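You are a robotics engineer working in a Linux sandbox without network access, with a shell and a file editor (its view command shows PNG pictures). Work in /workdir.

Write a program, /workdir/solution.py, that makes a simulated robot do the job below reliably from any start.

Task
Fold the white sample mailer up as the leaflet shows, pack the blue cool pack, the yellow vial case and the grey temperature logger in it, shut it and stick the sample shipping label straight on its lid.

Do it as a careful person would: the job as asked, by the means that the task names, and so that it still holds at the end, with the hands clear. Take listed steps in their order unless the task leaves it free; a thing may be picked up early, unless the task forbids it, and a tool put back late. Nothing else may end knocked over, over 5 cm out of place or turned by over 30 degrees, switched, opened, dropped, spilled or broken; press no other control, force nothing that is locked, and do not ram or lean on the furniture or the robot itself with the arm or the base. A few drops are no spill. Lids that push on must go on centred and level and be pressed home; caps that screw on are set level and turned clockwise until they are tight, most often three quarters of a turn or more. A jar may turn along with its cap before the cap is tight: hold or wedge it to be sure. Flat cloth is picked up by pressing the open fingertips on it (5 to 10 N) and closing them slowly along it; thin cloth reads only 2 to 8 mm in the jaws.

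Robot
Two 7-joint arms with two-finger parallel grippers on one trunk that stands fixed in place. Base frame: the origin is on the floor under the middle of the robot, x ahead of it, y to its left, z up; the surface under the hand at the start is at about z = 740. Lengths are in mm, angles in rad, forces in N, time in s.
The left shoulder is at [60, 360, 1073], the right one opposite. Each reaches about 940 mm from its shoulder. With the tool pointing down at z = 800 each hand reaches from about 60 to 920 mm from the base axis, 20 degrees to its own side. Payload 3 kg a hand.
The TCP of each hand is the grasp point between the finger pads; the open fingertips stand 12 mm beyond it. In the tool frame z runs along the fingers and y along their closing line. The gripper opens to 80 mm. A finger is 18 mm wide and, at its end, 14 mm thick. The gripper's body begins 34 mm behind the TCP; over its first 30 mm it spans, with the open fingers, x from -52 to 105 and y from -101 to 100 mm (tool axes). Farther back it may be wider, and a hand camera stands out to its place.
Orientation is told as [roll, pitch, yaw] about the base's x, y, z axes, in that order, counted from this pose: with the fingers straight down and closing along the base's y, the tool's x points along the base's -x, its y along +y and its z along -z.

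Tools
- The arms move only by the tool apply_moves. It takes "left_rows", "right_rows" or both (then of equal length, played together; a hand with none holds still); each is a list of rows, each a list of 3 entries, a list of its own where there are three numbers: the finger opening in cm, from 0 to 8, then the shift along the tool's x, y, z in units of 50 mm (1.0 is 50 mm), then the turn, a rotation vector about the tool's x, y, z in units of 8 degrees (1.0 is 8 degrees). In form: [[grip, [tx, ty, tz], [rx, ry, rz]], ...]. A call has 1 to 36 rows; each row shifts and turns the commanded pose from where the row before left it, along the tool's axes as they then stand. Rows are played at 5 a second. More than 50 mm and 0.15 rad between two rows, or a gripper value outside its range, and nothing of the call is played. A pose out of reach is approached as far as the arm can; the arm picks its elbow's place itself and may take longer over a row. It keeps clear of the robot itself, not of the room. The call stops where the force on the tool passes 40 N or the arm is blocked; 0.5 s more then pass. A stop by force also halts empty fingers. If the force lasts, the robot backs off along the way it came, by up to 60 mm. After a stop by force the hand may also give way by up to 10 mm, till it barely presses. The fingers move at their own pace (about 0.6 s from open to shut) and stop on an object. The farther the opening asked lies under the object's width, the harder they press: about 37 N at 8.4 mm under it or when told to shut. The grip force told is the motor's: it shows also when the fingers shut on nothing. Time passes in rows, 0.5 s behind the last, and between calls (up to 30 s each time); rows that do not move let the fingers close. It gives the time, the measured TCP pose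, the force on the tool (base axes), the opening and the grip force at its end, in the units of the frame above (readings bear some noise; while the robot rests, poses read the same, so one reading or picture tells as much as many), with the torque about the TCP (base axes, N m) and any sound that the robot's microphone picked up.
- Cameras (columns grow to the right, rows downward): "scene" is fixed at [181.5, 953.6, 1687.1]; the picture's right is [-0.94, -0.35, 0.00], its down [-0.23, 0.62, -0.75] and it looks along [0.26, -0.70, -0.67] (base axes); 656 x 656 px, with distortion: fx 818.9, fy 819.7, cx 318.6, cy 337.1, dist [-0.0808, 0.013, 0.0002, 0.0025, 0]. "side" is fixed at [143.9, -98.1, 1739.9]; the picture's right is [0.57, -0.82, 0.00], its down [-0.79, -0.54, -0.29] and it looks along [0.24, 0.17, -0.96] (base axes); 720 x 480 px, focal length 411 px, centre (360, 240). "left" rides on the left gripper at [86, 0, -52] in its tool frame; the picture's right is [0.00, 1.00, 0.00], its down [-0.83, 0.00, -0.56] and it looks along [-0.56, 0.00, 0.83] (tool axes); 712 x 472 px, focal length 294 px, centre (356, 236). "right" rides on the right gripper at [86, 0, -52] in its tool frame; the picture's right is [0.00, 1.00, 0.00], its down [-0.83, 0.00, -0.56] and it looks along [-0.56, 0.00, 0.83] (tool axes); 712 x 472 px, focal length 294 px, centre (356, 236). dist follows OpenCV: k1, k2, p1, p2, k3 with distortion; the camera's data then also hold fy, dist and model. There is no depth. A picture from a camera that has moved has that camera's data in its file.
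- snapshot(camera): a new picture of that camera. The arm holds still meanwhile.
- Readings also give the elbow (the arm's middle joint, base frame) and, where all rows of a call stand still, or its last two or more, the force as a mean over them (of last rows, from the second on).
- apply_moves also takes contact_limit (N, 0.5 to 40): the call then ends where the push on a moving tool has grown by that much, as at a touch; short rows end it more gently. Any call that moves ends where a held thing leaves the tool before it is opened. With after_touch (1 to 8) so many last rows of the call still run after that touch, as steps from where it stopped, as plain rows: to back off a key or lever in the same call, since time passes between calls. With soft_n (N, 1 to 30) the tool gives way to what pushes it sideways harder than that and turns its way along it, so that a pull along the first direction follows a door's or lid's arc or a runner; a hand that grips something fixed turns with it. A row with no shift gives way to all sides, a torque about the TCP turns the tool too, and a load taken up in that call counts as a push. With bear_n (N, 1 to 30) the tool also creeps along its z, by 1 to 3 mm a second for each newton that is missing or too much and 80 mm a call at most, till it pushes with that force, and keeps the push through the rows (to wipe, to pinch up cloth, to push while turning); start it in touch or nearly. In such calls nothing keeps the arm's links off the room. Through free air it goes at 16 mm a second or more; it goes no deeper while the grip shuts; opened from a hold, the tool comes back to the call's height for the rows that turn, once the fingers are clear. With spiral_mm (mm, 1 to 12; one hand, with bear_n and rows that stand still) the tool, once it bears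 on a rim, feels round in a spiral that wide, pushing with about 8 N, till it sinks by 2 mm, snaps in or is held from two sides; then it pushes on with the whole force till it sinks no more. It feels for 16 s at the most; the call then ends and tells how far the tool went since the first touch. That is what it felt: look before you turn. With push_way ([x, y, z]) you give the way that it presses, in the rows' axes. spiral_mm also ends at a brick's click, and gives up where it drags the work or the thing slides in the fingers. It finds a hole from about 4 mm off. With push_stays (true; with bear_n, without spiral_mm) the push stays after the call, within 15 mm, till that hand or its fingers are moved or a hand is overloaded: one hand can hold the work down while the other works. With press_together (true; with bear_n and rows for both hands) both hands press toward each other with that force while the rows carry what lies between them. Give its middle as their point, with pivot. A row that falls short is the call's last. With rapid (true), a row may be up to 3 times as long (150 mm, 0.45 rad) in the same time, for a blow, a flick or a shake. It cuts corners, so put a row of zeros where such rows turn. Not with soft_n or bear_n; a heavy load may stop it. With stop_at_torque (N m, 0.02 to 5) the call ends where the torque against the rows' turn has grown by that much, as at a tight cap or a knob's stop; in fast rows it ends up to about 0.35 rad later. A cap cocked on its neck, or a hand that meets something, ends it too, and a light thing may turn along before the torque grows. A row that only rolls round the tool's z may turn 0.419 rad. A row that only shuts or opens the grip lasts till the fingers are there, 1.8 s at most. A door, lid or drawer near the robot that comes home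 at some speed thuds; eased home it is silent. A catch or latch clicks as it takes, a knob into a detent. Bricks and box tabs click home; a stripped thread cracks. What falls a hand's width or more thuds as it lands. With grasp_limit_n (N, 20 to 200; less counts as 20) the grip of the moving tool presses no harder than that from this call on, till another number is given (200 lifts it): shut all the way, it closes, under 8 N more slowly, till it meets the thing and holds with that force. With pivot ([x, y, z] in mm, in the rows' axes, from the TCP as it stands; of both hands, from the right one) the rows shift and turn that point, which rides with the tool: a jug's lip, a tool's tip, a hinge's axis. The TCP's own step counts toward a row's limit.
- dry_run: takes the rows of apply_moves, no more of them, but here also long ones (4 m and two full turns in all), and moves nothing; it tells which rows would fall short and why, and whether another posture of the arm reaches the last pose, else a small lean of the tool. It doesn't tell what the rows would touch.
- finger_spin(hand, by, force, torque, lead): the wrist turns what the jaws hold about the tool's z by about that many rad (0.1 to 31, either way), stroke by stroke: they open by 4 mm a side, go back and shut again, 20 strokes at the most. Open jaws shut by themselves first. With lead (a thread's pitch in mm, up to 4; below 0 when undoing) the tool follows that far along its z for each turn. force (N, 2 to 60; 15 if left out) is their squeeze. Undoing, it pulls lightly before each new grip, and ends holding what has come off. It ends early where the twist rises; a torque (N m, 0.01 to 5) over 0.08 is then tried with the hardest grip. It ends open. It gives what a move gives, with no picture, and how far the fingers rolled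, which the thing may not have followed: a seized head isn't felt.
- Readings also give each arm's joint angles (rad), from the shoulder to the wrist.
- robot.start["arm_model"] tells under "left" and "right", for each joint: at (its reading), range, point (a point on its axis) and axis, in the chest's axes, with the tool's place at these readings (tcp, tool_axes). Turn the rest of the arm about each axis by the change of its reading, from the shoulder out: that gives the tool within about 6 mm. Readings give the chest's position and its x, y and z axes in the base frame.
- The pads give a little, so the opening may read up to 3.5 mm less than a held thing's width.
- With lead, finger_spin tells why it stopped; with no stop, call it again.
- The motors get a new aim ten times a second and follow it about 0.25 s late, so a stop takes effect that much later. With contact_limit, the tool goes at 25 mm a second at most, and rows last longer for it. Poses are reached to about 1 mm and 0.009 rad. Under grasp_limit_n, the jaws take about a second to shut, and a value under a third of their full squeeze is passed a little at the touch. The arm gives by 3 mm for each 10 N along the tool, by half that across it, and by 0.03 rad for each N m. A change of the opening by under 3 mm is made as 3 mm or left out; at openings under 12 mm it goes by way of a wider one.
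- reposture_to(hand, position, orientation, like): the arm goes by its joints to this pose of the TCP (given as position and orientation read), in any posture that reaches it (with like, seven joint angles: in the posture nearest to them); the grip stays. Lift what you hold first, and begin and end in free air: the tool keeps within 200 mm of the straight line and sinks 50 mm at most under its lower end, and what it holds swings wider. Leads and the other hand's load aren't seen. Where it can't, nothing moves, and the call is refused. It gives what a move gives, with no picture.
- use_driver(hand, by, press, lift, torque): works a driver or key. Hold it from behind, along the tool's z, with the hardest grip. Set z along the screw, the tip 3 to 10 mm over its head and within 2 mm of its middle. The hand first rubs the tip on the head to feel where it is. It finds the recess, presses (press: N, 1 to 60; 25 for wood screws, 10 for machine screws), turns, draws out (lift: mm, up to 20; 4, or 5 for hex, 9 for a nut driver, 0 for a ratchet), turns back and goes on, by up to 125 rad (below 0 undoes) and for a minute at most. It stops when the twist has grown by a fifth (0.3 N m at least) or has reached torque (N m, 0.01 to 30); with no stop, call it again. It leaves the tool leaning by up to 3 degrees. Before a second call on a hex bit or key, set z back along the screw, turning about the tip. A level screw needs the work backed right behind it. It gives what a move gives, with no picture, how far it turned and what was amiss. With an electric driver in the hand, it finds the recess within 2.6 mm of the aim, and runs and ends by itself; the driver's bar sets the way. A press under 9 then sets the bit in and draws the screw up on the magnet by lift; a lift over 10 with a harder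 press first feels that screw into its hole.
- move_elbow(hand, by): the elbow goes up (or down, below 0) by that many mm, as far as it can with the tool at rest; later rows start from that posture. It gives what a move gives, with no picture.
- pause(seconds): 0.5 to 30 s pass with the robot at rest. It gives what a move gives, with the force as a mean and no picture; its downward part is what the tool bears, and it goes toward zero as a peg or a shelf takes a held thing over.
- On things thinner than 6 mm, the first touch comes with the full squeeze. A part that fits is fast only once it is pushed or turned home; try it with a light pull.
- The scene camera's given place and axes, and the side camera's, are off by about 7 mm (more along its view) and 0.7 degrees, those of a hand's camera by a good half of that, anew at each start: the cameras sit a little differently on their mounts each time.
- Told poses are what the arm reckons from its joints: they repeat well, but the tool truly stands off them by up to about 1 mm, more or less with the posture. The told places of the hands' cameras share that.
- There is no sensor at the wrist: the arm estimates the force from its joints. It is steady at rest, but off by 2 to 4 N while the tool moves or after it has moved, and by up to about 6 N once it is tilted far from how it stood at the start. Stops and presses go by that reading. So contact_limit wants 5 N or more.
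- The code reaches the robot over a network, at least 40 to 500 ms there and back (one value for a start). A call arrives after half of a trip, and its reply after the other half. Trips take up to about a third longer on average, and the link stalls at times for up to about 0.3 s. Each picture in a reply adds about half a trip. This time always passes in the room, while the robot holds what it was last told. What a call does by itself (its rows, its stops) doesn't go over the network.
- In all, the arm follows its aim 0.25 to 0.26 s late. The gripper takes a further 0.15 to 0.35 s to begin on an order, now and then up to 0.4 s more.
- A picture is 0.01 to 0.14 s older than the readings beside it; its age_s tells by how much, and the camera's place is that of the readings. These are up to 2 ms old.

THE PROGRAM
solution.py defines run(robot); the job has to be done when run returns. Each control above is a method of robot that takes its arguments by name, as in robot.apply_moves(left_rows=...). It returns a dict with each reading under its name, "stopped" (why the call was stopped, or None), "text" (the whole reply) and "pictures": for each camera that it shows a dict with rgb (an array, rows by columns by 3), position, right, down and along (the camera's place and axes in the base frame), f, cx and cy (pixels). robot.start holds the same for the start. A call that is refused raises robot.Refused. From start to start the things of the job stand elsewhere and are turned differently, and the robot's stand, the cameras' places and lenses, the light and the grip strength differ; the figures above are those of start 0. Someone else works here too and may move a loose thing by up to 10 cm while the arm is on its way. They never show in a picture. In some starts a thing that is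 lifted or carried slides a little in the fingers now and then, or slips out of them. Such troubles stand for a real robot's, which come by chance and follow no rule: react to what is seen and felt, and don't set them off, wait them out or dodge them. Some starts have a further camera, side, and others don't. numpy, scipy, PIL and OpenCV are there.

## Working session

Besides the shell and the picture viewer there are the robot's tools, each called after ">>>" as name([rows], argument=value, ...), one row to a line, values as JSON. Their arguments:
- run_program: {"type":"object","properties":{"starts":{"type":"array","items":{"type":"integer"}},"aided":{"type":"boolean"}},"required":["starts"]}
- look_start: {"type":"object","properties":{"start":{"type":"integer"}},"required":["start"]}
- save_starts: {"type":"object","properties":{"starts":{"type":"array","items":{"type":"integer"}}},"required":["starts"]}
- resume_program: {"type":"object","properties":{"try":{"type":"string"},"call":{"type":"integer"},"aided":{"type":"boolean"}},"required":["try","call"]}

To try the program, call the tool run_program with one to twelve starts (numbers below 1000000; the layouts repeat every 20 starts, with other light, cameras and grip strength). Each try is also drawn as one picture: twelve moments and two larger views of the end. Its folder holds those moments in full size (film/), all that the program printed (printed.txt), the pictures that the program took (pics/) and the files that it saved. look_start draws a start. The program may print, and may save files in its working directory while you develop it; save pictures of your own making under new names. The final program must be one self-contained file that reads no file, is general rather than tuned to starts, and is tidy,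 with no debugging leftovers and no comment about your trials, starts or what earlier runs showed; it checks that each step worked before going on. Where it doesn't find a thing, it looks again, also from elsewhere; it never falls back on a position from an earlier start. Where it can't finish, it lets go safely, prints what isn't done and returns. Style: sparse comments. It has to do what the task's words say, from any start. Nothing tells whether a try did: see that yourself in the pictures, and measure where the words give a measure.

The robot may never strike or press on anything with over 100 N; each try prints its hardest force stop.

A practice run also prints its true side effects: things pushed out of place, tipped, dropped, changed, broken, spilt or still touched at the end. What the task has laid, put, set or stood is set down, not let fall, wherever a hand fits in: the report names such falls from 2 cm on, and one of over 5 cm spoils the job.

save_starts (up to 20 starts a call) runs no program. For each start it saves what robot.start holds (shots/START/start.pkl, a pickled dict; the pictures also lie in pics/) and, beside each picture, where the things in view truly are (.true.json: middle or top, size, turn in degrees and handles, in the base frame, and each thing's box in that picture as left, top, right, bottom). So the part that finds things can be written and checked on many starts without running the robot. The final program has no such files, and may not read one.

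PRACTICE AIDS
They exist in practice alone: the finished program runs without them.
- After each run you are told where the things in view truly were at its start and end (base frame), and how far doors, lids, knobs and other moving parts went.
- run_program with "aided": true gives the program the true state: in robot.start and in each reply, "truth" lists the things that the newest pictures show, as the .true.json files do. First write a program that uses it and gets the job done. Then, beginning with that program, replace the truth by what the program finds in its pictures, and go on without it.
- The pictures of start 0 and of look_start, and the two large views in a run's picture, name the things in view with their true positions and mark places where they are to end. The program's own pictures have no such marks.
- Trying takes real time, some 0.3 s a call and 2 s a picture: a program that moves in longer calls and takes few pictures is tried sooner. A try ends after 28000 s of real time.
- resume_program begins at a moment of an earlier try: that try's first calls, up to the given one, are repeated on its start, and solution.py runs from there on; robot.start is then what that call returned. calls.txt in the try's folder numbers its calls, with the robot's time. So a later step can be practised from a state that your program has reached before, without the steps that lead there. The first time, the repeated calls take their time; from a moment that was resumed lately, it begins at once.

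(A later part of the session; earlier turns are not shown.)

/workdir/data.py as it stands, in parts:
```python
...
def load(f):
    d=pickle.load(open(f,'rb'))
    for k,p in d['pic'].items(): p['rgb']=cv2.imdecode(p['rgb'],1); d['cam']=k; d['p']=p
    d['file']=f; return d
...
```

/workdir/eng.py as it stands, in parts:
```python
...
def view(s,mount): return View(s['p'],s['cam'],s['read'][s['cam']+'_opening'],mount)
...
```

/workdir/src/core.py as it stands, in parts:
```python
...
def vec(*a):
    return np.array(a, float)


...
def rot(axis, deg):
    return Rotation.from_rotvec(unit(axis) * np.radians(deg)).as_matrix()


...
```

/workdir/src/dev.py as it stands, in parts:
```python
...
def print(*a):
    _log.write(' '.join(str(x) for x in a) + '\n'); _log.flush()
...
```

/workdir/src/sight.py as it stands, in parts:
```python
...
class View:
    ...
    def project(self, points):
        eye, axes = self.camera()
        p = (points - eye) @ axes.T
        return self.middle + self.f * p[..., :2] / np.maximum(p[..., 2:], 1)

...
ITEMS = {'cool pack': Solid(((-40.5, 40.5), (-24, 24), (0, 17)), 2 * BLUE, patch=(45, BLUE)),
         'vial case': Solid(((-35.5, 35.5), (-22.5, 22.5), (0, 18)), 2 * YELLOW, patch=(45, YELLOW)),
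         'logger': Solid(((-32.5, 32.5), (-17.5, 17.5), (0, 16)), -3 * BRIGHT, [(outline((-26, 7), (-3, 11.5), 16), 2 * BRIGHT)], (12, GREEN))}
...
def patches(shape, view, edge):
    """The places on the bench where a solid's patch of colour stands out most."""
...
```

```bash
cd /workdir; cat src/label.py src/pack.py src/fit.py
```

```text
LABEL_U, LID_TOP, LID_SLOPE = 20, 59.5, 2.5
SLANT, SAG, HANGING = tool(0, 58, -90), rot(X, -37), vec(0, 32.4, -24)


def label_pose(u, v, z, grip=0):
    return at((u, v, z), SLANT, grip)


def printed_on(place, u, z, views):
    """Whether the label's print shows at both ends of the place where it should lie."""
    ends = [np.stack(np.meshgrid(np.arange(u - 28, u + 28), np.arange(v - 12, v + 12), [z]), -1)[:, :, 0] for v in (-23, 26)]
    return any(min(view.ink(placed(end, place)) for end in ends) > 0.07 for view in views)


def peel_label(cell):
    """Pinches the label's free end and draws it off the feeder, if it is still there."""
    def peeling(v, z, grip=0):
        return at((0, v, z), tool(0, 44, -90), grip)

    cell.travel({'left': aside('left', -90)}, 200)
    cell.frame(*spot(cell.feeder))
    cell.travel({'right': at((0, -20, 190), tool(-90), 80)}, 200)
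    cell.sync('right')
    view = cell.snap('right')
    cell.feeder = locate(FEEDER, cell.feeder, [view], (105, 105), range(-30, 31, 6))[1]
    cell.frame(*spot(cell.feeder))
    if printed_on(spot(cell.feeder), 0, 75, [view]):
        cell.fly('right', peeling(-50, 102, 32), peeling(-23, 76), peeling(-55, 115))
        cell.sync('right')
        cell.go({'right': peeling(-23, 76, 32)}, 40)
        cell.go({'right': peeling(-24, 77, 15)}, wait=2)
        cell.go({'right': peeling(-28, 84)}, wait=4, grasp_limit_n=25)
        cell.stroke({'right': [peeling(-40, 92), peeling(-55, 115), peeling(-55, 160)]}, 40)


def inspect_label(cell):
    """Shows the label to the left camera; gives a function that corrects a pose for how it hangs in the fingers."""
    shown = label_pose(160, -22, 135)
    cell.frame(*spot(cell.box))
    cell.fly('right', shown, label_pose(LABEL_U, -25, 100))
    cell.go({'left': [at((0, 40, 260), tool(120), 80), at((160, 40, 250), tool(90), 80)]})
    views, plane = [cell.snap('left')], (placed(shown[0] + HANGING, spot(cell.box)), cell.axes @ SAG)
    found = [refine(LABEL, dict(x=x, y=y, yaw=yaw, plane=plane), views, PLACE) for x in (0, -8, 8) for y in (0, -8, 8) for yaw in (0, -10, 10)]
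    best = max(found, key=lambda state: merit(LABEL, state, views))
    if merit(LABEL, best, views) < 0.5:
        raise Trouble('the label is not in the hand')
    off = SAG @ vec(best['x'], best['y'], 0)
    return lambda pose: turned(pose, pose[0] + HANGING + off, SAG[:, 2], -best['yaw'], -off)


def lay_label(cell):
    """Lays the label's far end on the lid and pins it there, so that the glue lets go of the finger."""
    def laying(v, z, grip=0):
        return corrected(label_pose(LABEL_U, v, LID_TOP + z, grip))

    def pinning(u, v, z):
        return foot((u, v, z), tool(-30, 55, 150), 0)

    peel_label(cell)
    corrected = inspect_label(cell)
    cell.go({'left': [at((-120, 20, 250), tool(180), 0), pinning(-150, 20, 150)]}, 150)
    cell.glance('left')
    for pin in (18, 12, 22):
        cell.go({'right': laying(-22, 80)}, 120, wait=3)
        cell.go({'right': [laying(*p) for p in ((-19, 46), (-20, 39), (-23, 29), (-25, 21), (-26, 16))]}, 30)
        cell.go({'left': [pinning(-30, pin, 90), pinning(LABEL_U, pin, 72)]}, 100)
        cell.go({'left': pinning(LABEL_U, pin, LID_TOP + 1)}, 12)
        cell.bear('left', 12)
        cell.go({'right': laying(-26, 19, 12)}, wait=3)
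        cell.attempt({'right': [laying(v, z, 12) for v, z in ((-32, 20), (-42, 20), (-62, 23))]}, 12)
        cell.ease('left')
        cell.go({'left': pinning(-70, 20, 130)}, 100)
        if printed_on(spot(cell.box), LABEL_U, LID_TOP, [cell.snap('left')]):
            break
        cell.go({'right': laying(-62, 60)}, 60)
    cell.go({'right': [laying(-80, 60, 12), at((200, -40, 200), tool(0), 12)]}, 100)


def press_label(cell):
    """Dabs the label down from its far end to its near one, along the middle and then along both sides."""
    def dab(v, z):
        return at((LABEL_U, v, LID_TOP + v * sin(LID_SLOPE) + z), tool(-90, LID_SLOPE, -90), grip)

    cell.travel({'left': aside('left', -90)}, 200)
    for grip in (0, 38):
        cell.go({'right': dab(32, 15)}, 120, wait=3)
        for v in span(32, -32, 10):
            cell.go({'right': [dab(v, 4), dab(v, -5)]}, 15, wait=2)
            cell.go({'right': dab(v, 4)}, 30)
    cell.pressed = spot(cell.box)


AHEAD = 14
SLOTS = {'cool pack': (-1, -16, 6), 'vial case': (1, 24, 2), 'logger': (0, 2, 0)}


class Grasp(NamedTuple):
    cost: float
    gap: float
    hand: str
    pose: tuple
    width: float


def backed(pose, by):
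    return pose[0] - by * pose[1][:, 2], pose[1], pose[2]


def strain(hand, pose, place):
    """How far an arm is from being at ease in a pose that is told in a thing's frame."""
    x, y, _ = placed(backed(pose, 210)[0], place)
    distance, heading = np.hypot(x - 60, y + 360 * SIDE[hand]), place[2] + split(pose[1], hand)[3]
    return (max(0, distance - 700) + 4 * max(0, distance - 775, 335 - distance)
            + max(0, abs(wrap(heading - 180 - 30 * SIDE[hand])) - 60) + 0.2 * max(0, SIDE[hand] * y))


def grasps(name, place, blocks, plain):
    """The ways to take an item that keep clear of the blocks, best first; the plain ones suit packing."""
    length, width, _ = np.ptp(ITEMS[name].ranges, axis=1)
    ways = [(heading, 0, AHEAD, width) for heading in (0, 180)]
    if not plain:
        for lean in (0, 14, 25, -15, -30, -42):
            ways += [(heading, lean, ahead, width) for heading in (0, 180) for ahead in (AHEAD, 0)]
            ways += [(heading, lean, 0, length) for heading in (90, 270) if length < 73]
    found = []
    for heading, lean, ahead, across in ways:
        pose = foot((ahead * cos(heading), ahead * sin(heading), 7 - abs(lean) / 10), tool(heading, lean, heading), min(80, across + 24))
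        gap = min(hand_room(backed(pose, by), place, blocks) for by in (0, 45))
        cost = 6 * max(0, 20 - gap) + abs(lean) + 40 * (across > width)
        found += [Grasp(cost + strain(hand, pose, place), gap, hand, pose, across) for hand in HANDS if gap > 4]
    return sorted(found, key=lambda grasp: grasp.cost)


def descent(pose):
    return [raised(backed(pose, 100), 120), backed(pose, 100), pose]


def take(cell, name, grasp):
    """Looks at an item from close by and grips it."""
    hand, pose, before = grasp.hand, grasp.pose, cell.places.pop(name)
    cell.travel({hand: descent(pose)[0]}, 240)
    if not cell.reaches(hand, descent(pose)):
        cell.fly(hand, *descent(pose))
    cell.go({hand: gripping(descent(pose)[1], 80)})
    cell.sync(hand)
    worth, now = locate(ITEMS[name], before, [cell.snap(hand)], (15, 15), (-8, 0, 8), 5)
    if worth < 0.6 or np.hypot(now['x'] - before['x'], now['y'] - before['y']) > 12:
        raise Trouble(f'the {name} is not where it was')
    cell.frame(*spot(now))
    cell.go({hand: backed(pose, 35)}, 120)
    cell.go({hand: pose}, 25, contact_limit=12)
    cell.go({hand: gripping(pose, 0)}, wait=4, grasp_limit_n=25)
    if abs(cell.opening(hand) + 1 - grasp.width) > 5:
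        raise Trouble(f'the fingers missed the {name}')


def bring(cell, grasp, path, speed):
    why = cell.attempt({grasp.hand: [gripping(pose, 0) for pose in path]}, speed, loaded=True)
    if 'left the tool' in (why or '') or cell.opening(grasp.hand) < grasp.width - 8:
        cell.trails[grasp.hand].clear()
        why = 'the item slipped out of the fingers'
    if why:
        raise Trouble(why)


def gets_at(cell, name, grasp, *onward):
    """Takes the other hand away and tells whether this one reaches the item; the work frame is then the item's."""
    other = OTHER[grasp.hand]
    cell.frame(*spot(cell.box)[:2], -90)
    cell.travel({other: at((SIDE[other] * 330, -40, 260), sided(other, -90), 80)}, 240)
    cell.frame(*spot(cell.places[name]))
    return cell.reaches(grasp.hand, [lifted(cell.pose(grasp.hand), 240), *descent(grasp.pose), *onward])


def around(cell, name):
    """What a hand that goes for an item has to keep clear of."""
    return fixtures(cell) + loose(cell, name) + [block(spot(cell.box), *ranges) for ranges in OPEN_BOX if cell.locked]


def suits(cell, name, place, area, margin, ease):
    """Whether an item at this place is out of the way, and can later be taken for packing."""
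    others = fixtures(cell) + loose(cell, name) + [block(cell.home, *STANDING)]
    return room(placed(cloud(ITEMS[name].ranges), place), area) > margin and any(
        grasp.gap > margin and strain(grasp.hand, grasp.pose, place) < ease for grasp in grasps(name, place, others, True))


def set_aside(cell, name, area):
    """Moves an item to the nearest spot that suits it."""
    x, y, yaw = spot(cell.places[name])
    blocks, shape = around(cell, name), cloud(ITEMS[name].ranges)
    spots = [(a, b, yaw) for a in np.arange(cell.edge + 65, cell.edge + 400, 20) for b in np.arange(-480, 521, 20)]
    spots.sort(key=lambda p: np.hypot(p[0] - x, p[1] - y) + 2 * max(0, abs(p[1]) - 420))
    good = (p for p in spots if room(placed(shape, p), blocks) > 24 and suits(cell, name, p, area, 20, 40))
    for goal in islice(good, 12):
        for grasp in grasps(name, (x, y, yaw), blocks, False)[:8]:
            cell.frame(x, y, yaw)
            there = moved(grasp.pose, *cell.local((*goal[:2], TABLE)))
            if hand_room(grasp.pose, goal, blocks) < 10 or strain(grasp.hand, grasp.pose, goal) > 150:
                continue
            if not gets_at(cell, name, grasp, raised(there, 80), there):
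                continue
            between = [(x + (goal[0] - x) * t, y + (goal[1] - y) * t, yaw) for t in span(0, 1, 0.1)]
            low = all(min(hand_room(raised(grasp.pose, 26), p, blocks), room(placed(shape + 26 * Z, p), blocks)) > 4 for p in between)
            take(cell, name, grasp)
            there, lift = moved(grasp.pose, *cell.local((*goal[:2], TABLE))), 28 if low else 85
            bring(cell, grasp, [raised(grasp.pose, lift), raised(there, lift), raised(there, 8)], 100)
            cell.places[name] = dict(x=goal[0], y=goal[1], yaw=cell.yaw)
            cell.attempt({grasp.hand: gripping(there, 0)}, 20, contact_limit=12)
            cell.go({grasp.hand: gripping(cell.pose(grasp.hand), grasp.pose[2])}, wait=3)
            cell.go({grasp.hand: [backed(there, 45), raised(backed(there, 45), 170)]})
            return
    raise GiveUp(f'there is no way to move the {name}')


def in_the_way(cell):
    area = work_area(cell)
    return [name for name, place in cell.places.items() if not suits(cell, name, spot(place), area, 7, 80)]


def clear_bench(cell):
    def effort(name):
        return min((g.cost for g in grasps(name, spot(cell.places[name]), around(cell, name), False)), default=np.inf)

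    set_aside(cell, min(in_the_way(cell), key=effort), work_area(cell))


def packing_grasp(cell, name):
    """A grasp that suits packing; to get one the box is drawn away from an item beside it, or the item is moved."""
    for _ in range(3):
        for grasp in grasps(name, spot(cell.places[name]), around(cell, name), True):
            if gets_at(cell, name, grasp):
                return grasp
        item = vec(*spot(cell.places[name])[:2])
        away = spot(cell.box)[:2] - item
        if np.linalg.norm(away) < 205:
            cell.frame(*spot(cell.box))
            carry(cell, (*np.maximum(item + 220 * unit(away), (cell.start[0], -np.inf)), -90))
            cell.look()
        else:
            set_aside(cell, name, [block(spot(cell.box), *STANDING)])
    raise GiveUp(f'there is no way to grip the {name}')


def pack(cell, name):
    """Lays an item across the floor; those at the sides go in tilted, so that the hand clears the walls."""
    side, u, nudge = SLOTS[name]
    grasp = packing_grasp(cell, name)
    hand, width = grasp.hand, grasp.width + 1.5
    take(cell, name, grasp)
    bring(cell, grasp, [raised(grasp.pose, 86)], 80)
    cell.frame(*spot(cell.box))
    if side:
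        edge = vec(u, 0, 4.5)
        down = turned(at(edge + (side * width / 2, -AHEAD, 7), tool(-90), 0), edge, -side * Y, 19)
    else:
        down = at((u, -AHEAD, 22.5), tool(-90), 0)
    over = moved(down, -side * 10, -10, 92 - down[0][2] + TIP)
    (across, v, z), R, _ = cell.pose(hand)
    wide = np.sign(across) * max(abs(across), 265) if v > -40 else across
    bring(cell, grasp, [(vec(wide, v, z), R, 0), (vec(wide, -35, z), tool(-90), 0), (over[0] - 10 * Y, tool(-90), 0), over], 120)
    bring(cell, grasp, [moved(down, -side * 6, 0, 15)], 60)
    cell.attempt({hand: down}, 20, contact_limit=12)
    cell.go({hand: gripping(cell.pose(hand), width + 7)}, wait=3)
    if nudge:
        cell.go({hand: [gripping(cell.pose(hand), gap) for gap in span(width + 4, width - 2 * nudge, 3)]}, wait=2)
        cell.go({hand: gripping(cell.pose(hand), width + 7)}, wait=3)
    cell.go({hand: gripping(over, width + 7)}, 60)
    cell.go({hand: at((SIDE[hand] * 60, -70, 200), tool(-90), 80)})


MAILER = Mailer()


def evidence(state, views):
    """Edges that the pictures bear out count for a state, the others against it; crowded spots share their vote."""
    total = 0
    for view in views:
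        edges = MAILER.edges(state, view)
        good, seen = agreement(MAILER, state, view, edges, 3)
        p = view.project(MAILER.world(state, edges)[0])
        crowd = np.clip(1.5 - cdist(p, p) / 5, 0, 1).sum(1)
        total += ((good - 0.55) * seen / crowd).sum()
    return total


def fit_mailer(old, views, expected, reach, turn):
    """The mailer's place and angles, some creases having been moved toward the expected ones, with their merit."""
    guesses = [{**old, **expected}, old][:1 + bool(expected)]
    found = [locate(MAILER, guess, views, (reach, reach), span(-turn, turn, 4), 7 if reach > 30 else 4, 2 + reach // 40)[1] for guess in guesses]
    state = max(found, key=partial(evidence, views=views))
    for name, angle in expected.items():
        best = max((state[name], angle, *range(0, 120, 4)), key=lambda a: evidence({**state, name: a}, views) + 4 * (a == angle))
        state = {**state, name: best}
    state = refine(MAILER, state, views, {**PLACE, **{name: 6 if name in expected else 2 for name in MAILER.crease}}, (5, 3, 2, 2))
    return merit(MAILER, state, views), state


def lies_in(box, shape, views):
    """Whether an item's patch of colour shows over the mailer's floor."""
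    for view in views:
        for x, y in patches(shape, view, box['x'] - 150):
            u, v, _ = vec(x - box['x'], y - box['y'], 0) @ rot(Z, box['yaw'])
            if abs(u) < 85 and abs(v) < 55:
                return True
    return False
```

```bash
cd /workdir; cat src/sight.py
```

```text
BRIGHT, WARM = vec(1, 1, 1) / 3, vec(1, -0.7, -0.3)
BLUE, YELLOW, GREEN = vec(-1, 0, 1), vec(0.5, 0.5, -1), vec(-1.2, 2, -0.8)


def placed(points, pose):
    return np.asarray(points) @ rot(Z, pose[2]).T + vec(pose[0], pose[1], TABLE)


def spot(state):
    return state['x'], state['y'], state['yaw']


def outline(u, v, z):
    return vec(*[(u[i], v[j], z) for i, j in ((0, 0), (1, 0), (1, 1), (0, 1), (0, 0))])


def along(line, step):
    """Evenly spread spots on a polyline, each with the line's direction there."""
    spots, ways = [], []
    for a, b in zip(line, line[1:]):
        n = max(1, int(np.linalg.norm(b - a) / step))
        spots += [a + (b - a) * (k + 0.5) / n for k in range(n)]
        ways += [unit(b - a)] * n
    return vec(*spots), vec(*ways)


class View:
    """A hand camera's picture, as the logarithm of its colours, with the fingers masked."""

    def __init__(self, picture, hand, opening, mount):
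        self.hand, self.picture, self.mount = hand, picture, mount
        self.log = np.log(cv2.GaussianBlur(picture['rgb'].astype('f4'), (0, 0), 0.8) + 6)
        self.f, self.middle = picture['f'], vec(picture['cx'], picture['cy']) - 0.5
        self.clear = np.zeros(self.log.shape[:2], 'u1')
        self.clear[3:-3, 3:-3] = 1
        to_camera = vec((0, 1, 0), (-0.83, 0, -0.56), (-0.56, 0, 0.83))
        for s in (-1, 1):
            finger = vec(*[(x, s * (opening / 2 + y), z) for x in (-16, 16) for y, z in ((-7, 19), (20, 19), (-7, -45), (38, -45), (34, -20))])
            p = (finger - vec(86, 0, -52)) @ to_camera.T
            cv2.fillConvexPoly(self.clear, cv2.convexHull((self.middle + self.f * p[:, :2] / p[:, 2:]).astype('i4')), 0)

    def camera(self):
        axes, mount = vec(*[self.picture[k] for k in ('right', 'down', 'along')]), self.mount[self.hand]
        return self.picture['position'] + mount[:3] @ axes, Rotation.from_rotvec(np.radians(mount[3:])).as_matrix() @ axes

    def project(self, points):
        eye, axes = self.camera()
        p = (points - eye) @ axes.T
        return self.middle + self.f * p[..., :2] / np.maximum(p[..., 2:], 1)

    def trace(self, points, ways):
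        """Where edge spots fall in the picture, and the unit normals there that point off their face."""
        p = self.project(points)
        t = self.project(points + ways) - p
        return p, t[..., ::-1] * (-1, 1) / (np.linalg.norm(t, axis=-1, keepdims=True) + 1e-9)

    def sample(self, image, p):
        flat = np.clip(p, -9, 9999).astype('f4').reshape(-1, p.shape[-2], 2)
        return cv2.remap(image, flat, None, cv2.INTER_LINEAR).reshape(p.shape[:-1] + image.shape[2:])

    def step(self, p, normal, reach):
        """The colour inside less the colour outside, or zero where the picture doesn't show both."""
        inside, outside = p - reach * normal, p + reach * normal
        seen = self.sample(self.clear, inside) * self.sample(self.clear, outside)
        return (self.sample(self.log, inside) - self.sample(self.log, outside)) * seen[..., None], seen

    def ink(self, grid):
        """The share of a grid of spots, a millimetre apart, that shows fine dark print."""
        p = self.project(grid)
        dark = cv2.morphologyEx(self.sample(self.log, p) @ BRIGHT, cv2.MORPH_BLACKHAT, np.ones((15, 15))) > 0.12
        seen = self.sample(self.clear, p)
        return (dark * seen).sum() / (seen.sum() + 50)


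class Edges(NamedTuple):
    """Spots on edges that run anticlockwise round their face, as the camera sees it."""
    part: np.ndarray
    spots: np.ndarray
    ways: np.ndarray
    signed: np.ndarray
    unsigned: np.ndarray

    def only(self, keep):
        return Edges(*(field[keep] for field in self))

    def response(self, step):
        return (step * self.signed).sum(-1) + self.unsigned * np.abs(step @ BRIGHT)


class Solid:
    """A rigid thing: a coloured box by its three ranges, outlines on it, and the size and colour of a patch on its top."""

    def __init__(self, ranges=None, colour=None, marks=(), patch=None):
        self.ranges, self.colour, self.marks, self.patch = ranges, colour, marks, patch

    def edges(self, state, view):
        lines = list(self.marks)
        if self.colour is not None:
            eye = (view.camera()[0] - placed(0 * Z, spot(state))) @ rot(Z, state['yaw'])
            rim = outline(*self.ranges[:2], 0)
            for a, b in zip(rim, rim[1:]):
                z = 1 if np.cross(b - a, eye - a)[2] < -0.12 * eye[2] * np.linalg.norm(b - a) else self.ranges[2][1] - 1
                lines.append((vec(0.94 * a + 0.06 * b, 0.06 * a + 0.94 * b) + z * Z, self.colour))
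        fields = []
        for line, colour in lines:
            spots, ways = along(line, max(np.ptp(line, axis=0).max() / 25, 5))
            fields.append((np.zeros(len(spots), int), spots, ways, np.tile(colour, (len(spots), 1)), np.zeros(len(spots))))
        return Edges(*map(np.concatenate, zip(*fields)))

    def world(self, state, edges):
        return placed(edges.spots, spot(state)), edges.ways @ rot(Z, state['yaw']).T


class Sheet(Solid):
    """A flat thing whose place is told in a slanting plane."""

    def world(self, state, edges):
        (origin, axes), R = state['plane'], rot(Z, state['yaw'])
        return origin + (edges.spots @ R.T + (state['x'], state['y'], 0)) @ axes.T, edges.ways @ (axes @ R).T


ITEMS = {'cool pack': Solid(((-40.5, 40.5), (-24, 24), (0, 17)), 2 * BLUE, patch=(45, BLUE)),
         'vial case': Solid(((-35.5, 35.5), (-22.5, 22.5), (0, 18)), 2 * YELLOW, patch=(45, YELLOW)),
         'logger': Solid(((-32.5, 32.5), (-17.5, 17.5), (0, 16)), -3 * BRIGHT, [(outline((-26, 7), (-3, 11.5), 16), 2 * BRIGHT)], (12, GREEN))}
FEEDER = Solid(((-58, 58), (-12, 99), (0, 75)), -2 * BRIGHT, [(outline((-35, 35), (-40, 40), 75), 3 * BRIGHT)], (55, BRIGHT))
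LABEL = Sheet(marks=[(outline((-35, 35), (-40, 40), 0), 5 * BRIGHT)])
LEAFLET = Solid(marks=[(vec((-210, 75, 150), (-210, 0, 2), (210, 0, 2), (210, 75, 150)), 9 * WARM + BRIGHT)])
BENCH = Solid(marks=[(vec((-480, 0, 0), (480, 0, 0)), vec(-1, 0, 3))])


def mailer_panels():
    """Each panel's parent, the two ends of its crease and its cut edges, on the flat blank."""
    panels = {'base': (None, None, []),
              'front': ('base', [(EAR_U, -HINGE_V), (-EAR_U, -HINGE_V)], [[(s * 11, -113.5), (s * EAR_U, -113.5)] for s in (-1, 1)]),
              'back': ('base', [(-EAR_U, HINGE_V), (EAR_U, HINGE_V)], []),
              'lid': ('back', [(-82, 114.4), (82, 114.4)], []),
              'tuck': ('lid', [(-77, 224.1), (77, 224.1)], [[(s * u, v) for u, v in TUCK] for s in (-1, 1)])}
    for h, s in SIDE.items():
        def panel(parent, u, v0, v1, *cuts):
            return parent, [(s * u, v) for v in sorted((v0, v1))[::-s]], [[(s * a, b) for a, b in cut] for cut in cuts]
        for wall, t in (('front', -1), ('back', 1)):
            panels[f'{h} {wall} ear'] = panel(wall, EAR_U, t * 59.5, t * 112, [(u, t * v) for u, v in EAR])
        panels[h + ' wall'] = panel('base', HINGE_U, -HINGE_V, HINGE_V, *[[(HINGE_U, t * 57.5), (151.3, t * 57.5)] for t in (-1, 1)])
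        panels[h + ' top'] = panel(h + ' wall', 151.3, -54, 54)
        panels[h + ' inner'] = panel(h + ' top', 158.2, -53.5, 53.5, [(158.2, -53.5), (213.3, -50.5), (213.3, 50.5), (158.2, 53.5)])
        panels[h + ' wing'] = panel('lid', 82, 116, 217, WING)
    return panels


EAR = [(EAR_U, 59.5), (142, 59.5), (142, 96), (117, 112), (EAR_U, 112)]
WING = [(82, 116), (100, 124), (115, 140), (131, 165), (131, 200), (82, 217)]
TUCK = [(77, 224.1), (77, 255), (71, 269.5), (57, 275.5), (0, 275.5)]


class Mailer:
    """The mailer as panels on creases; a state gives its place and each crease's angle."""

    def __init__(self):
        self.panels = mailer_panels()
        self.names = list(self.panels)
        lift = lambda line: np.column_stack([line, np.full(len(line), CARD)])
        self.crease = {n: lift(crease) for n, (parent, crease, _) in self.panels.items() if parent}
        self.hull, rows = {}, []
        for k, (name, (parent, _, cuts)) in enumerate(self.panels.items()):
            lines = [(lift(cut), -1) for cut in cuts]
            lines += [(line, self.names.index(n)) for n, line in self.crease.items() if name in (n, self.panels[n][0])]
            outline = np.vstack([line for line, _ in lines])
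            self.hull[name] = lift(cv2.convexHull(outline[:, :2].astype('f4'))[:, 0])
            for line, joint in lines:
                spots, ways = along(line, 7)
                ways *= np.sign(np.cross(spots - outline.mean(0), ways)[:, 2:])
                rows.append((np.full(len(spots), k), np.full(len(spots), joint), spots, ways))
        self.part, self.joint, self.spots, self.ways = map(np.concatenate, zip(*rows))

    def frames(self, state):
        turn, shift = [rot(Z, state['yaw'])], [vec(state['x'], state['y'], TABLE)]
        for name, (a, b) in self.crease.items():
            parent, fold = self.names.index(self.panels[name][0]), rot(b - a, state[name])
            shift.append(shift[parent] + turn[parent] @ (a - fold @ a))
            turn.append(turn[parent] @ fold)
        return vec(*turn), vec(*shift)

    def world(self, state, edges):
        turn, shift = self.frames(state)
        return np.einsum('nij,nj->ni', turn[edges.part], edges.spots) + shift[edges.part], np.einsum('nij,nj->ni', turn[edges.part], edges.ways)

    def depth(self, state, eye, points):
        """For each point and panel, how far behind the point the sight line meets the panel."""
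        behind = []
        for hull, turn, shift in zip(self.hull.values(), *self.frames(state)):
            start, ray = (eye - shift) @ turn, (points - eye) @ turn
            t = (CARD - start[2]) / (ray[:, 2] + 1e-9)
            hit = (start + t[:, None] * ray)[:, None] - hull
            inside = (np.cross(np.roll(hull, -1, 0) - hull, hit)[..., 2] > 0).all(1) & (t > 0)
            behind.append(np.where(inside, (t - 1) * np.linalg.norm(ray, axis=1), np.inf))
        return vec(*behind).T

    def edges(self, state, view):
        eye = view.camera()[0]
        turn, shift = self.frames(state)
        ray = np.einsum('kj,kji->ki', eye - shift, turn)[self.part] - self.spots
        ray /= np.linalg.norm(ray, axis=1, keepdims=True)
        face, out, cut = np.sign(ray[:, 2:]), np.cross(self.ways, Z), self.joint < 0
        fold = np.where(cut, 0, vec(0, *[state[n] for n in self.crease])[self.joint])
        mitre = CARD * np.tan(np.radians(np.clip(fold, -90, 90) / 2))[:, None] * out
        core = cut & ((ray * out).sum(1) > 0.35)
        near = Edges(self.part, self.spots + face * (CARD * Z - mitre), face * self.ways, core[:, None] * BRIGHT * 3, ~core * 4.0)
        far = Edges(self.part, self.spots - face * CARD * Z, -face * self.ways, core[:, None] * BRIGHT * 3, 0.0 * core)
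        edges = Edges(*map(np.concatenate, zip(near.only(cut | (np.abs(fold) > 25)), far.only(core))))
        points, ways = self.world(state, edges)
        side = np.cross(ways, eye - points)
        side /= np.linalg.norm(side, axis=1, keepdims=True)
        own = np.arange(len(self.names)) == edges.part[:, None]
        inner, outer = self.depth(state, eye, points - 2 * side), self.depth(state, eye, points + 4 * side)
        walled = [k for k, name in enumerate(self.names) if 'ear' in name and state[name.split()[0] + ' inner'] > 60]
        hidden = ((np.minimum(inner, outer) < -4) & ~own).any(1) | np.isin(edges.part, walled)
        rim = np.isinf(outer).all(1) & np.isfinite(inner).any(1)
        return edges._replace(signed=edges.signed + rim[:, None] * WARM * 9).only(~hidden)


def agreement(shape, state, view, edges, slack=1):
    """How well each edge spot is borne out by the picture, from 0 to 1, and whether it is in sight."""
    p, normal = view.trace(*shape.world(state, edges))
    step, seen = view.step(p + span(-slack, slack, 1)[:, None, None] * normal, normal, 1.5)
    return np.tanh(np.clip(edges.response(step).max(0) * 1.6, 0, None)), seen.min(0) > 0


def merit(shape, state, views):
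    """The share of the edges that the pictures bear out; those out of sight count for little."""
    good, seen = map(np.concatenate, zip(*(agreement(shape, state, v, shape.edges(state, v)) for v in views)))
    return (good * seen).sum() / (seen.sum() + 0.25 * (~seen).sum() + 1e-9)


def search(shape, state, views, reach, yaws, pitch, best):
    """The likeliest places of a shape within `reach` of the state's, for some changes of its turn."""
    xs, ys = (np.arange(-(r // pitch), r // pitch + 1) * pitch for r in reach)
    shifts = np.stack(np.meshgrid(xs, ys, [0], indexing='ij'), -1).reshape(-1, 1, 3)
    score, centre = np.zeros((len(yaws), len(shifts))), vec(state['x'], state['y'], 0)
    for view in views:
        edges = shape.edges(state, view)
        edges = edges.only(slice(None, None, len(edges.part) // 130 + 1))
        points, ways = shape.world(state, edges)
        wide = np.clip(0.8 * pitch * view.f / np.linalg.norm(points.mean(0) - view.camera()[0]), 2.5, 9)
        for k, yaw in enumerate(yaws):
            R = rot(Z, yaw)
            step, seen = view.step(*view.trace((points - centre) @ R.T + centre + shifts, ways @ R.T), wide)
            score[k] += (np.tanh(edges.response(step)) - 0.25 * seen).mean(1)
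    score = score.reshape(len(yaws), len(xs), len(ys))
    peaks = np.argwhere(score == maximum_filter(score, 5))
    peaks = peaks[np.argsort(-score[tuple(peaks.T)])[:best]]
    return [{**state, 'x': state['x'] + xs[i], 'y': state['y'] + ys[j], 'yaw': state['yaw'] + yaws[k]} for k, i, j in peaks]


def refine(shape, state, views, free, reaches=(9, 5, 3, 2), mount=None):
    """Pulls the shape's edges onto the pictures'. `free` gives the leeway of what may change; a mount is fitted too."""
    hands = HANDS if mount else ()
    leeway = vec(*free.values(), *[4, 4, 7, 0.5, 0.5, 0.5] * len(hands))
    x = vec(*[state[k] for k in free], *[m for h in hands for m in mount[h]])
    prior = np.where(np.arange(len(x)) < len(free), x, 0)

    def take(x):
        for k, h in enumerate(hands):
            mount[h] = x[len(free):].reshape(-1, 6)[k]
        return {**state, **dict(zip(free, x))}

    for reach in reaches:
        now, matches = take(x), []
        for view in views:
            edges = shape.edges(now, view)
            p, normal = view.trace(*shape.world(now, edges))
            offsets = np.arange(-reach - 0.5, reach + 1, 0.5)
            step, seen = view.step(p + offsets[:, None, None] * normal, normal, 1.2)
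            response = edges.response(step)
            peak = np.pad((response[1:-1] >= response[2:]) & (response[1:-1] > response[:-2]), ((1, 1), (0, 0)))
            worth = peak * np.tanh(2 * response) * np.exp(-0.7 * (offsets[:, None] / reach) ** 2)
            weight = worth.max(0) * seen.min(0)
            matches.append((view, edges, p + offsets[worth.argmax(0), None] * normal, normal, weight * (weight > 0.15)))

        def misses(x):
            now = take(x)
            return np.concatenate([((v.project(shape.world(now, e)[0]) - goal) * n).sum(1) for v, e, goal, n, _ in matches])

        base, miss = np.concatenate([m[-1] for m in matches]), misses(x)
        J = vec(*[(misses(x + 0.05 * e) - miss) / 0.05 for e in np.eye(len(x))]).T
        change = 0 * x
        for scale in reach * vec(1, 0.6, 0.4, 0.3, 0.3):
            w = 0.1 * base / (1 + ((miss + J @ change) / scale) ** 2) ** 2
            change = np.linalg.solve(J.T @ (w[:, None] * J) + np.diag(leeway ** -2), (prior - x) / leeway ** 2 - J.T @ (w * miss))
        x = x + change
    return take(x)


PLACE = {'x': 100, 'y': 100, 'yaw': 50}


def locate(shape, state, views, reach, yaws, pitch=7, best=6):
    found = [refine(shape, s, views, PLACE) for s in [state] + search(shape, state, views, reach, yaws, pitch, best)]
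    return max(((merit(shape, s, views), s) for s in found), key=lambda pair: pair[0])


def patches(shape, view, edge):
    """The places on the bench where a solid's patch of colour stands out most."""
    (size, colour), pitch = shape.patch, 4
    spots = np.stack(np.meshgrid(np.arange(edge, edge + 500, pitch), np.arange(-650, 650, pitch), [TABLE + shape.ranges[2][1]]), -1)[:, :, 0]
    p, n = view.project(spots), size // pitch | 1
    tint, seen = view.sample(view.log, p) @ colour, view.sample(view.clear, p).astype(float)
    mean = lambda n: cv2.blur(tint * seen, (n, n)) / (cv2.blur(seen, (n, n)) + 0.05)
    score = seen * (mean(n) - mean(3 * n))
    peaks = (score == maximum_filter(score, 15)) & (score > 0.15)
    return spots[peaks][np.argsort(-score[peaks])[:3], :2]


def discover(shape, views, edge):
    """A solid's likeliest place in any one of the pictures, with its merit."""
    found = [locate(shape, dict(x=x, y=y, yaw=0), [view], (24, 24), np.arange(0, 360, 12), 6, 2) for view in views for x, y in patches(shape, view, edge)]
    return max(found, key=lambda pair: pair[0], default=(0, None))
```

```bash
cd /workdir; cat src/dev.py; cat eng.py data.py; cat lg.sh sum.sh res.py
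```

```text
# ---- development only ----
import sys as _sys, time as _time, pickle as _pickle, traceback as _tb
np.set_printoptions(precision=1, suppress=True, linewidth=200)
_log = open('log.txt', 'w'); _sf = open('states.pkl', 'wb'); RESUME = None; STOP = None; _print = print
def print(*a):
    _log.write(' '.join(str(x) for x in a) + '\n'); _log.flush()
TN = {'front': 'front wall', 'back': 'back wall', 'lid': 'lid', 'tuck': 'tuck flap'}
for _h in HANDS:
    TN.update({f'{_h} {a}': f'{_h} {b}' for a, b in (('front ear', 'front ear'), ('back ear', 'back ear'), ('wall', 'outer wall'), ('top', 'wall top'), ('inner', 'inner wall'), ('wing', 'lid wing'))})
IN = {'cool pack': 'blue cool pack', 'vial case': 'yellow vial case', 'logger': 'grey temperature logger', 'label': 'sample shipping label'}
KEEP = 'aim grip pushes origin axes yaw mount box places locked packed edge leaflet feeder start home labelled pressed clicks trails holder'.split()
def _stack():
    f = _sys._getframe(); o = []
    while f: o.append((f.f_code.co_name, f.f_lineno)); f = f.f_back
    return [x for x in o if x[0] not in ('_stack', 'swing', 'stroke', '_fine', '_look', 'call', 'go', 'attempt', 'show', 'snap', '<listcomp>', 'travel', 'bring', '<dictcomp>', '<genexpr>')]
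class Spy:
    def __init__(s, robot):
        s.r = robot; s.start = robot.start; s.Refused = robot.Refused; s.T = {}; s.n = 0; s.upd(s.start); s.last = s.start; s.step = 'survey'
    def upd(s, st):
        s.fresh = set()
        for t in st.get('truth', []):
            n = t['name'].replace('white sample mailer ', ''); s.T[n] = t; s.fresh.add(n)
    def __getattr__(s, name):
        def call(**kw):
            c = s.cell
            try: st = getattr(s.r, name)(**kw); s.n += 1
            except s.Refused as e: print('  refused', s.n, name, str(e)[:150], _stack()[1][0], _stack()[2][0]); s.n += 1; raise
            if name == 'dry_run':
                if 'short by' in st['text']: print('  dry', s.n, ' '.join(st['text'].split())[:150])
                return st
            s.upd(st)
            if 'clock' in st: s.last = st
            if name == 'snapshot':
                _pickle.dump(dict(pic={k: {**v, 'rgb': cv2.imencode('.png', v['rgb'])[1]} for k, v in st['pictures'].items()}, truth=s.T, fresh=s.fresh, stack=[x[0] for x in _stack()], step=s.step, mount=c.mount, box=c.box, locked=c.locked, frame=(*c.origin[:2], c.yaw), read={k: v for k, v in s.last.items() if k.startswith(HANDS)}), open(f'shot{s.n:04d}.pkl', 'wb'))
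                return st
            txt = [l for l in st['text'].split('\n') if l and not l.startswith(('clock', 'left_', 'right_', 'chest', 'left joints allow', 'right joints allow', 'stops so far'))]
            if txt: print('  !', s.n, ' / '.join(t.replace('(the readings are from after the stop); the commanded pose is now the measured one', '').replace('out of reach, approached as far as the arm can', 'OOR')[:200] for t in txt))
            if name == 'reposture_to': print('  fly', s.n, kw['hand'][0], ' '.join(f'{a:.1f}' for a in kw['like']), '->', ' '.join(f'{a:.1f}' for a in st[kw['hand'] + '_joint angles']), _stack()[1][0], _stack()[2][0]); return st
            show(c, [h for h in HANDS if h + '_rows' in kw])
            return st
        return call
def show(c, hands):
    s = c.robot; o = f"[{s.n} t={s.last['clock']:.0f} %s:%d]" % _stack()[0]
    for h in HANDS:
        p, F = c.local(s.last[h + '_position']), c.axes.T @ s.last[h + '_force']
        if h in hands or np.linalg.norm(F) > 6:
            q = vec(*s.last[h + '_joint angles']); mg = np.minimum(q - (-2.86, -1.73, -2.86, .1, -2.86, -.58, -3.65), (2.86, 1.73, 2.86, 3.04, 2.86, 3.12, 2.08) - q)
            if mg.min() < 0.12: o += f" J{h[0]}{mg.argmin() + 1}:{mg.min():.2f}"
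            o += f" {h[0]}{p} e{p - c.pose(h)[0]} F{F.round().astype(int)} g{s.last[h + '_opening']:.0f}"
    m = s.T.get('white sample mailer')
    if m: o += f" | box {c.local(m['centre'])} y{wrap(m['yaw'] - c.yaw):.1f} t{m['tilt']} "
    ab = lambda n: ''.join(w[0] for w in n.split()); t = s.T.get(IN['label'])
    if t and 'label' in s.step: o += f"LAB{c.local(t['centre'])} y{wrap(t['yaw'] - c.yaw):.0f} t{t['tilt']} z{vec(*t.get('foot_top_z', (0, 0))) - 740} "
    print(o + ' '.join(f"{ab(n)}={t['now']:.0f}" for n, t in sorted(s.T.items()) if 'now' in t and n in s.fresh and abs(t['now']) > 0.9))
def things(c, tag):
    T = c.robot.T
    if T: print('  #', tag, *[f"{n}: {c.local(T[t]['centre'])} y{wrap(T[t]['yaw'] - c.yaw):.0f} t{T[t]['tilt']}" for n, t in IN.items() if t in T])
FINE = ()
def _fine(c, paths, *a, **k):
    if _stack()[0][0] in FINE and len(paths) == 1 and isinstance(next(iter(paths.values())), list):
        (h, ps), = paths.items()
        for p in ps:
            why = Arms.attempt(c, {h: p}, *a, **k)
            if why: return why
    else: return Arms.attempt(c, paths, *a, **k)
def keep(cell):
    spy = cell.robot; _pickle.dump(dict(k=spy.k, n=spy.n, T=spy.T, cell={a: getattr(cell, a) for a in KEEP}), _sf); _sf.flush()
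def _fit(old, views, expected, reach, turn, fit=fit_mailer):
    w, b = fit(old, views, expected, reach, turn)
    if w < SURE or reach > 14: print(f'  fit reach {reach} worth {w:.2f}', vec(*spot(b)))
    _fit.w = w; return w, b
fit_mailer = _fit
def _look(c, expected=None, look=Cell.look):
    look(c, expected); T = c.robot.T; m = T.get('white sample mailer'); ab = lambda n: ''.join(w[0] for w in n.split())
    o = f"  = {_fit.w:.2f} {vec(*spot(c.box))} " + ' '.join(f'{ab(n)}={c.box[n]:.0f}' for n in expected or ())
    if m: o += f" err {c.local(m['centre'])[:2]} {wrap(m['yaw'] - c.yaw):.1f} " + ' '.join(f"{ab(n)}:{c.box[n]:.0f}/{T[t]['now']:.0f}" for n, t in TN.items() if t in c.robot.fresh and 'now' in T[t] and abs(c.box[n] - T[t]['now']) > 8)
    print(o, *c.packed); keep(c)
Cell.look = _look
def _ink(v, g, ink=View.ink):
    r = ink(v, g); print(f'  ink {r:.2f}'); return r
View.ink = _ink
def run(robot):
    if FINE: Cell.attempt = _fine
    spy = Spy(robot); cell = spy.cell = Cell(spy); steps = list(job())
    try:
        if RESUME:
            state = _pickle.loads(RESUME); cell.__dict__.update(state['cell']); spy.n = state['n']; spy.T = {**state['T'], **spy.T}; steps = steps[state['k'] + 1:]; cell.seen = cell.read
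            spy.start = {**spy.start, **state['arm']}
            if 'reframe' in state: cell.frame(*spot(cell.box))
        for step in steps:
            k = [s.name for s in job()].index(step.name) - 1; spy.step = step.name
            if k == STOP: break
            spy.k = k; keep(cell)
            print(f'STEP {k} {step.name} call {spy.n}'); achieve(cell, step)
            if k < 0: print('SURVEY', cell.edge, vec(*spot(cell.box)), 'start', vec(*cell.start), 'home', vec(*cell.home), 'mount', *cell.mount.values())
            if 'pack' in step.name or 'label' in step.name or k == 0: things(cell, 'after')
        print('DONE'); _print('DONE')
    except (Trouble, GiveUp) as e: print('GIVEUP', spy.step, e); _print('GIVEUP', spy.step, e); cell.retreat()
    except Exception: print(_tb.format_exc()); _print(_tb.format_exc()[-600:])
from data import *
exec(open('/workdir/src/core.py').read()+open('/workdir/src/sight.py').read())
np.set_printoptions(precision=2,suppress=True,linewidth=200)
M=Mailer(); FLAT={n:0.0 for n in M.crease}
def view(s,mount): return View(s['p'],s['cam'],s['read'][s['cam']+'_opening'],mount)
def tpose(t): return dict(x=t['centre'][0],y=t['centre'][1],yaw=t['yaw'])
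def draw(shape,state,v,k=2):
    im=cv2.resize(v.picture['rgb'][...,::-1],None,fx=k,fy=k,interpolation=cv2.INTER_CUBIC); im[cv2.resize(v.clear,None,fx=k,fy=k)==0]//=2
    e=shape.edges(state,v); g,seen=agreement(shape,state,v,e); p,n=v.trace(*shape.world(state,e))
    for q,a in zip(p,g): cv2.circle(im,tuple(((q+0.5)*k*8-4).astype(int).clip(-9999,99999).tolist()),10,(0,int(255*a),int(255*(1-a))),-1,cv2.LINE_AA,3)
    return im
import pickle,glob,cv2,numpy as np
def load(f):
    d=pickle.load(open(f,'rb'))
    for k,p in d['pic'].items(): p['rgb']=cv2.imdecode(p['rgb'],1); d['cam']=k; d['p']=p
    d['file']=f; return d
def shots(run): return [load(f) for f in sorted(glob.glob(f'/workdir/runs/{run}*/shot*.pkl'))]
# usage: lg.sh run keep-regex [angles to keep]
f=$(ls -d /workdir/runs/$1* | head -1)/log.txt
python3 - "$f" "$2" "$3" <<'PY'
import sys,re
keep=sys.argv[3].split()
for l in open(sys.argv[1]):
    l=re.sub(r' +',' ',l.rstrip()).replace('[ ','[').replace(' ]',']')
    m=re.match(r' ?(?:\[|! )(\d+)',l); n=int(m[1]) if m else globals().get('n',0)
    sel=sys.argv[2]
    if re.fullmatch(r'\d+-\d+',sel):
        a,b=map(int,sel.split('-'))
        if not a<=n<=b: continue
    elif not re.search(sel,l): continue
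    if keep: l=re.sub(r' ([a-z]+)=-?\d+',lambda m:m[0] if m[1] in keep else '',l)
    if 'E' not in keep: l=re.sub(r' e\[[^\]]*\]','',l)
    l=re.sub(r'(\d)\.0?(?=[ \]])',r'\1',l)
    print(l[:200])
PY
# usage: sum.sh RUN : one short digest per start
cd /workdir; for d in runs/$1*; do echo "== $d"; python3 - $d/log.txt "$2" <<'PY'
import sys,re
out='';J={}
for l in open(sys.argv[1]):
    l=re.sub(r' +',' ',l.rstrip()).replace('[ ','[').replace(' ]',']')
    if l.startswith('['):
        for m in re.finditer(r'J(\w\d):(-?[\d.]+)',l):
            if float(m[2])<0.04: J.setdefault(re.search(r' (\w+):\d+\]',l)[1][:8]+'.'+m[1],1)
        continue
    if l.startswith('STEP'): out+=f" |{l.split()[1]}:"
    elif l.startswith(' ='): out+=' '+','.join(re.findall(r'[a-z]=(-?\d+)',l))+(' w'+l[3:7] if float(l[3:7])<0.68 else '')+''.join(' '+x for x in re.findall(r'\w+:-?\d+/-?\d+',l) if x[:2] not in('rt','ri','lt','li'))
    elif l.startswith(' #'): out+='\n'+l[:170]+'\n' if sys.argv[2] else ''
    elif l.startswith('SURVEY'): out+=re.sub(r'(\.\d)\d+',r'\1',l[:l.index('mount')])
    elif l.startswith((" ink"," fly")) or "heard: click" in l: pass
    else: out+='\n  '+l.replace(' (the readings are from after the stop); the commanded pose is now the measured one','').replace('the force on the tool passed its limit','force')[:130]+'\n'
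print(re.sub(r'\n+','\n',out).rstrip(), *J)
PY
done
# res.py RUN sK : resume at step K ; res.py RUN N : resume at the last look that ends at or before call N
import sys,pickle,glob,numpy as np
from data import load
d=glob.glob(f'runs/{sys.argv[1]}*')[0]; f=open(d+'/states.pkl','rb'); S=[]
try:
    while True: S.append(pickle.load(f))
except EOFError: pass
a=sys.argv[2]
if a[0]=='s': s=next(s for s in S if s['k']==int(a[1:]))
else:
    s=[s for s in S if s['n']<=int(a)][-1]
    if len(sys.argv)>3:
        z=load(f'{d}/shot{int(a):04d}.pkl'); m=z['truth']['white sample mailer']; s['n']=int(a); s['cell']['box']={**z['box'],'x':m['centre'][0],'y':m['centre'][1],'yaw':m['yaw']}; s['T']=z['truth']
        for k in ('aim','grip'): s['cell'].pop(k)
        s['reframe']=1
S0=pickle.load(open('shots/3/start.pkl','rb')); s['arm']={k:S0[k] for k in ('arm_model','chest position')}
open('solution.py','a').write(f'\nRESUME={pickle.dumps(s)!r}\n'); print('resume at call',s['n'])
```

```bash
cd /workdir; ls runs | tail -12; cat > t13.py <<'E'
import sys
from eng import *
exec(open('src/fit.py').read())
mount=None
ims=[]
for n in (391,392):
    s=load(f'runs/082_start65/shot{n:04d}.pkl'); v=view(s,s['mount']); box=s['box']
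    im=v.picture['rgb'][...,::-1].copy()
    for name,sh in ITEMS.items():
        for x,y in patches(sh,v,box['x']-150):
            u,w,_=vec(x-box['x'],y-box['y'],0)@rot(Z,box['yaw']); print(n,name,round(u),round(w))
            p=v.project(vec(x,y,758)); cv2.circle(im,tuple(p.astype(int).tolist()),4,(0,0,255),-1); cv2.putText(im,name,tuple(p.astype(int).tolist()),0,0.4,(0,0,0))
    ims.append(im)
cv2.imwrite('v/a.png',np.hstack(ims))
E
python3 t13.py
```

```text
078_start5
079_start12
079_start14
079_start5
080_start12
080_start14
080_start5
081_start65
081_start67
081_start72
081_start74
082_start65
391 cool pack -29 -18
391 cool pack -33 18
391 vial case 667 116
391 vial case 668 188
391 vial case -81 -26
391 logger -29 -34
391 logger -41 34
392 cool pack -45 18
392 cool pack -49 -18
392 cool pack -329 -37
392 vial case -277 -17
392 logger -289 3
392 logger -61 34
392 logger -69 -2
```

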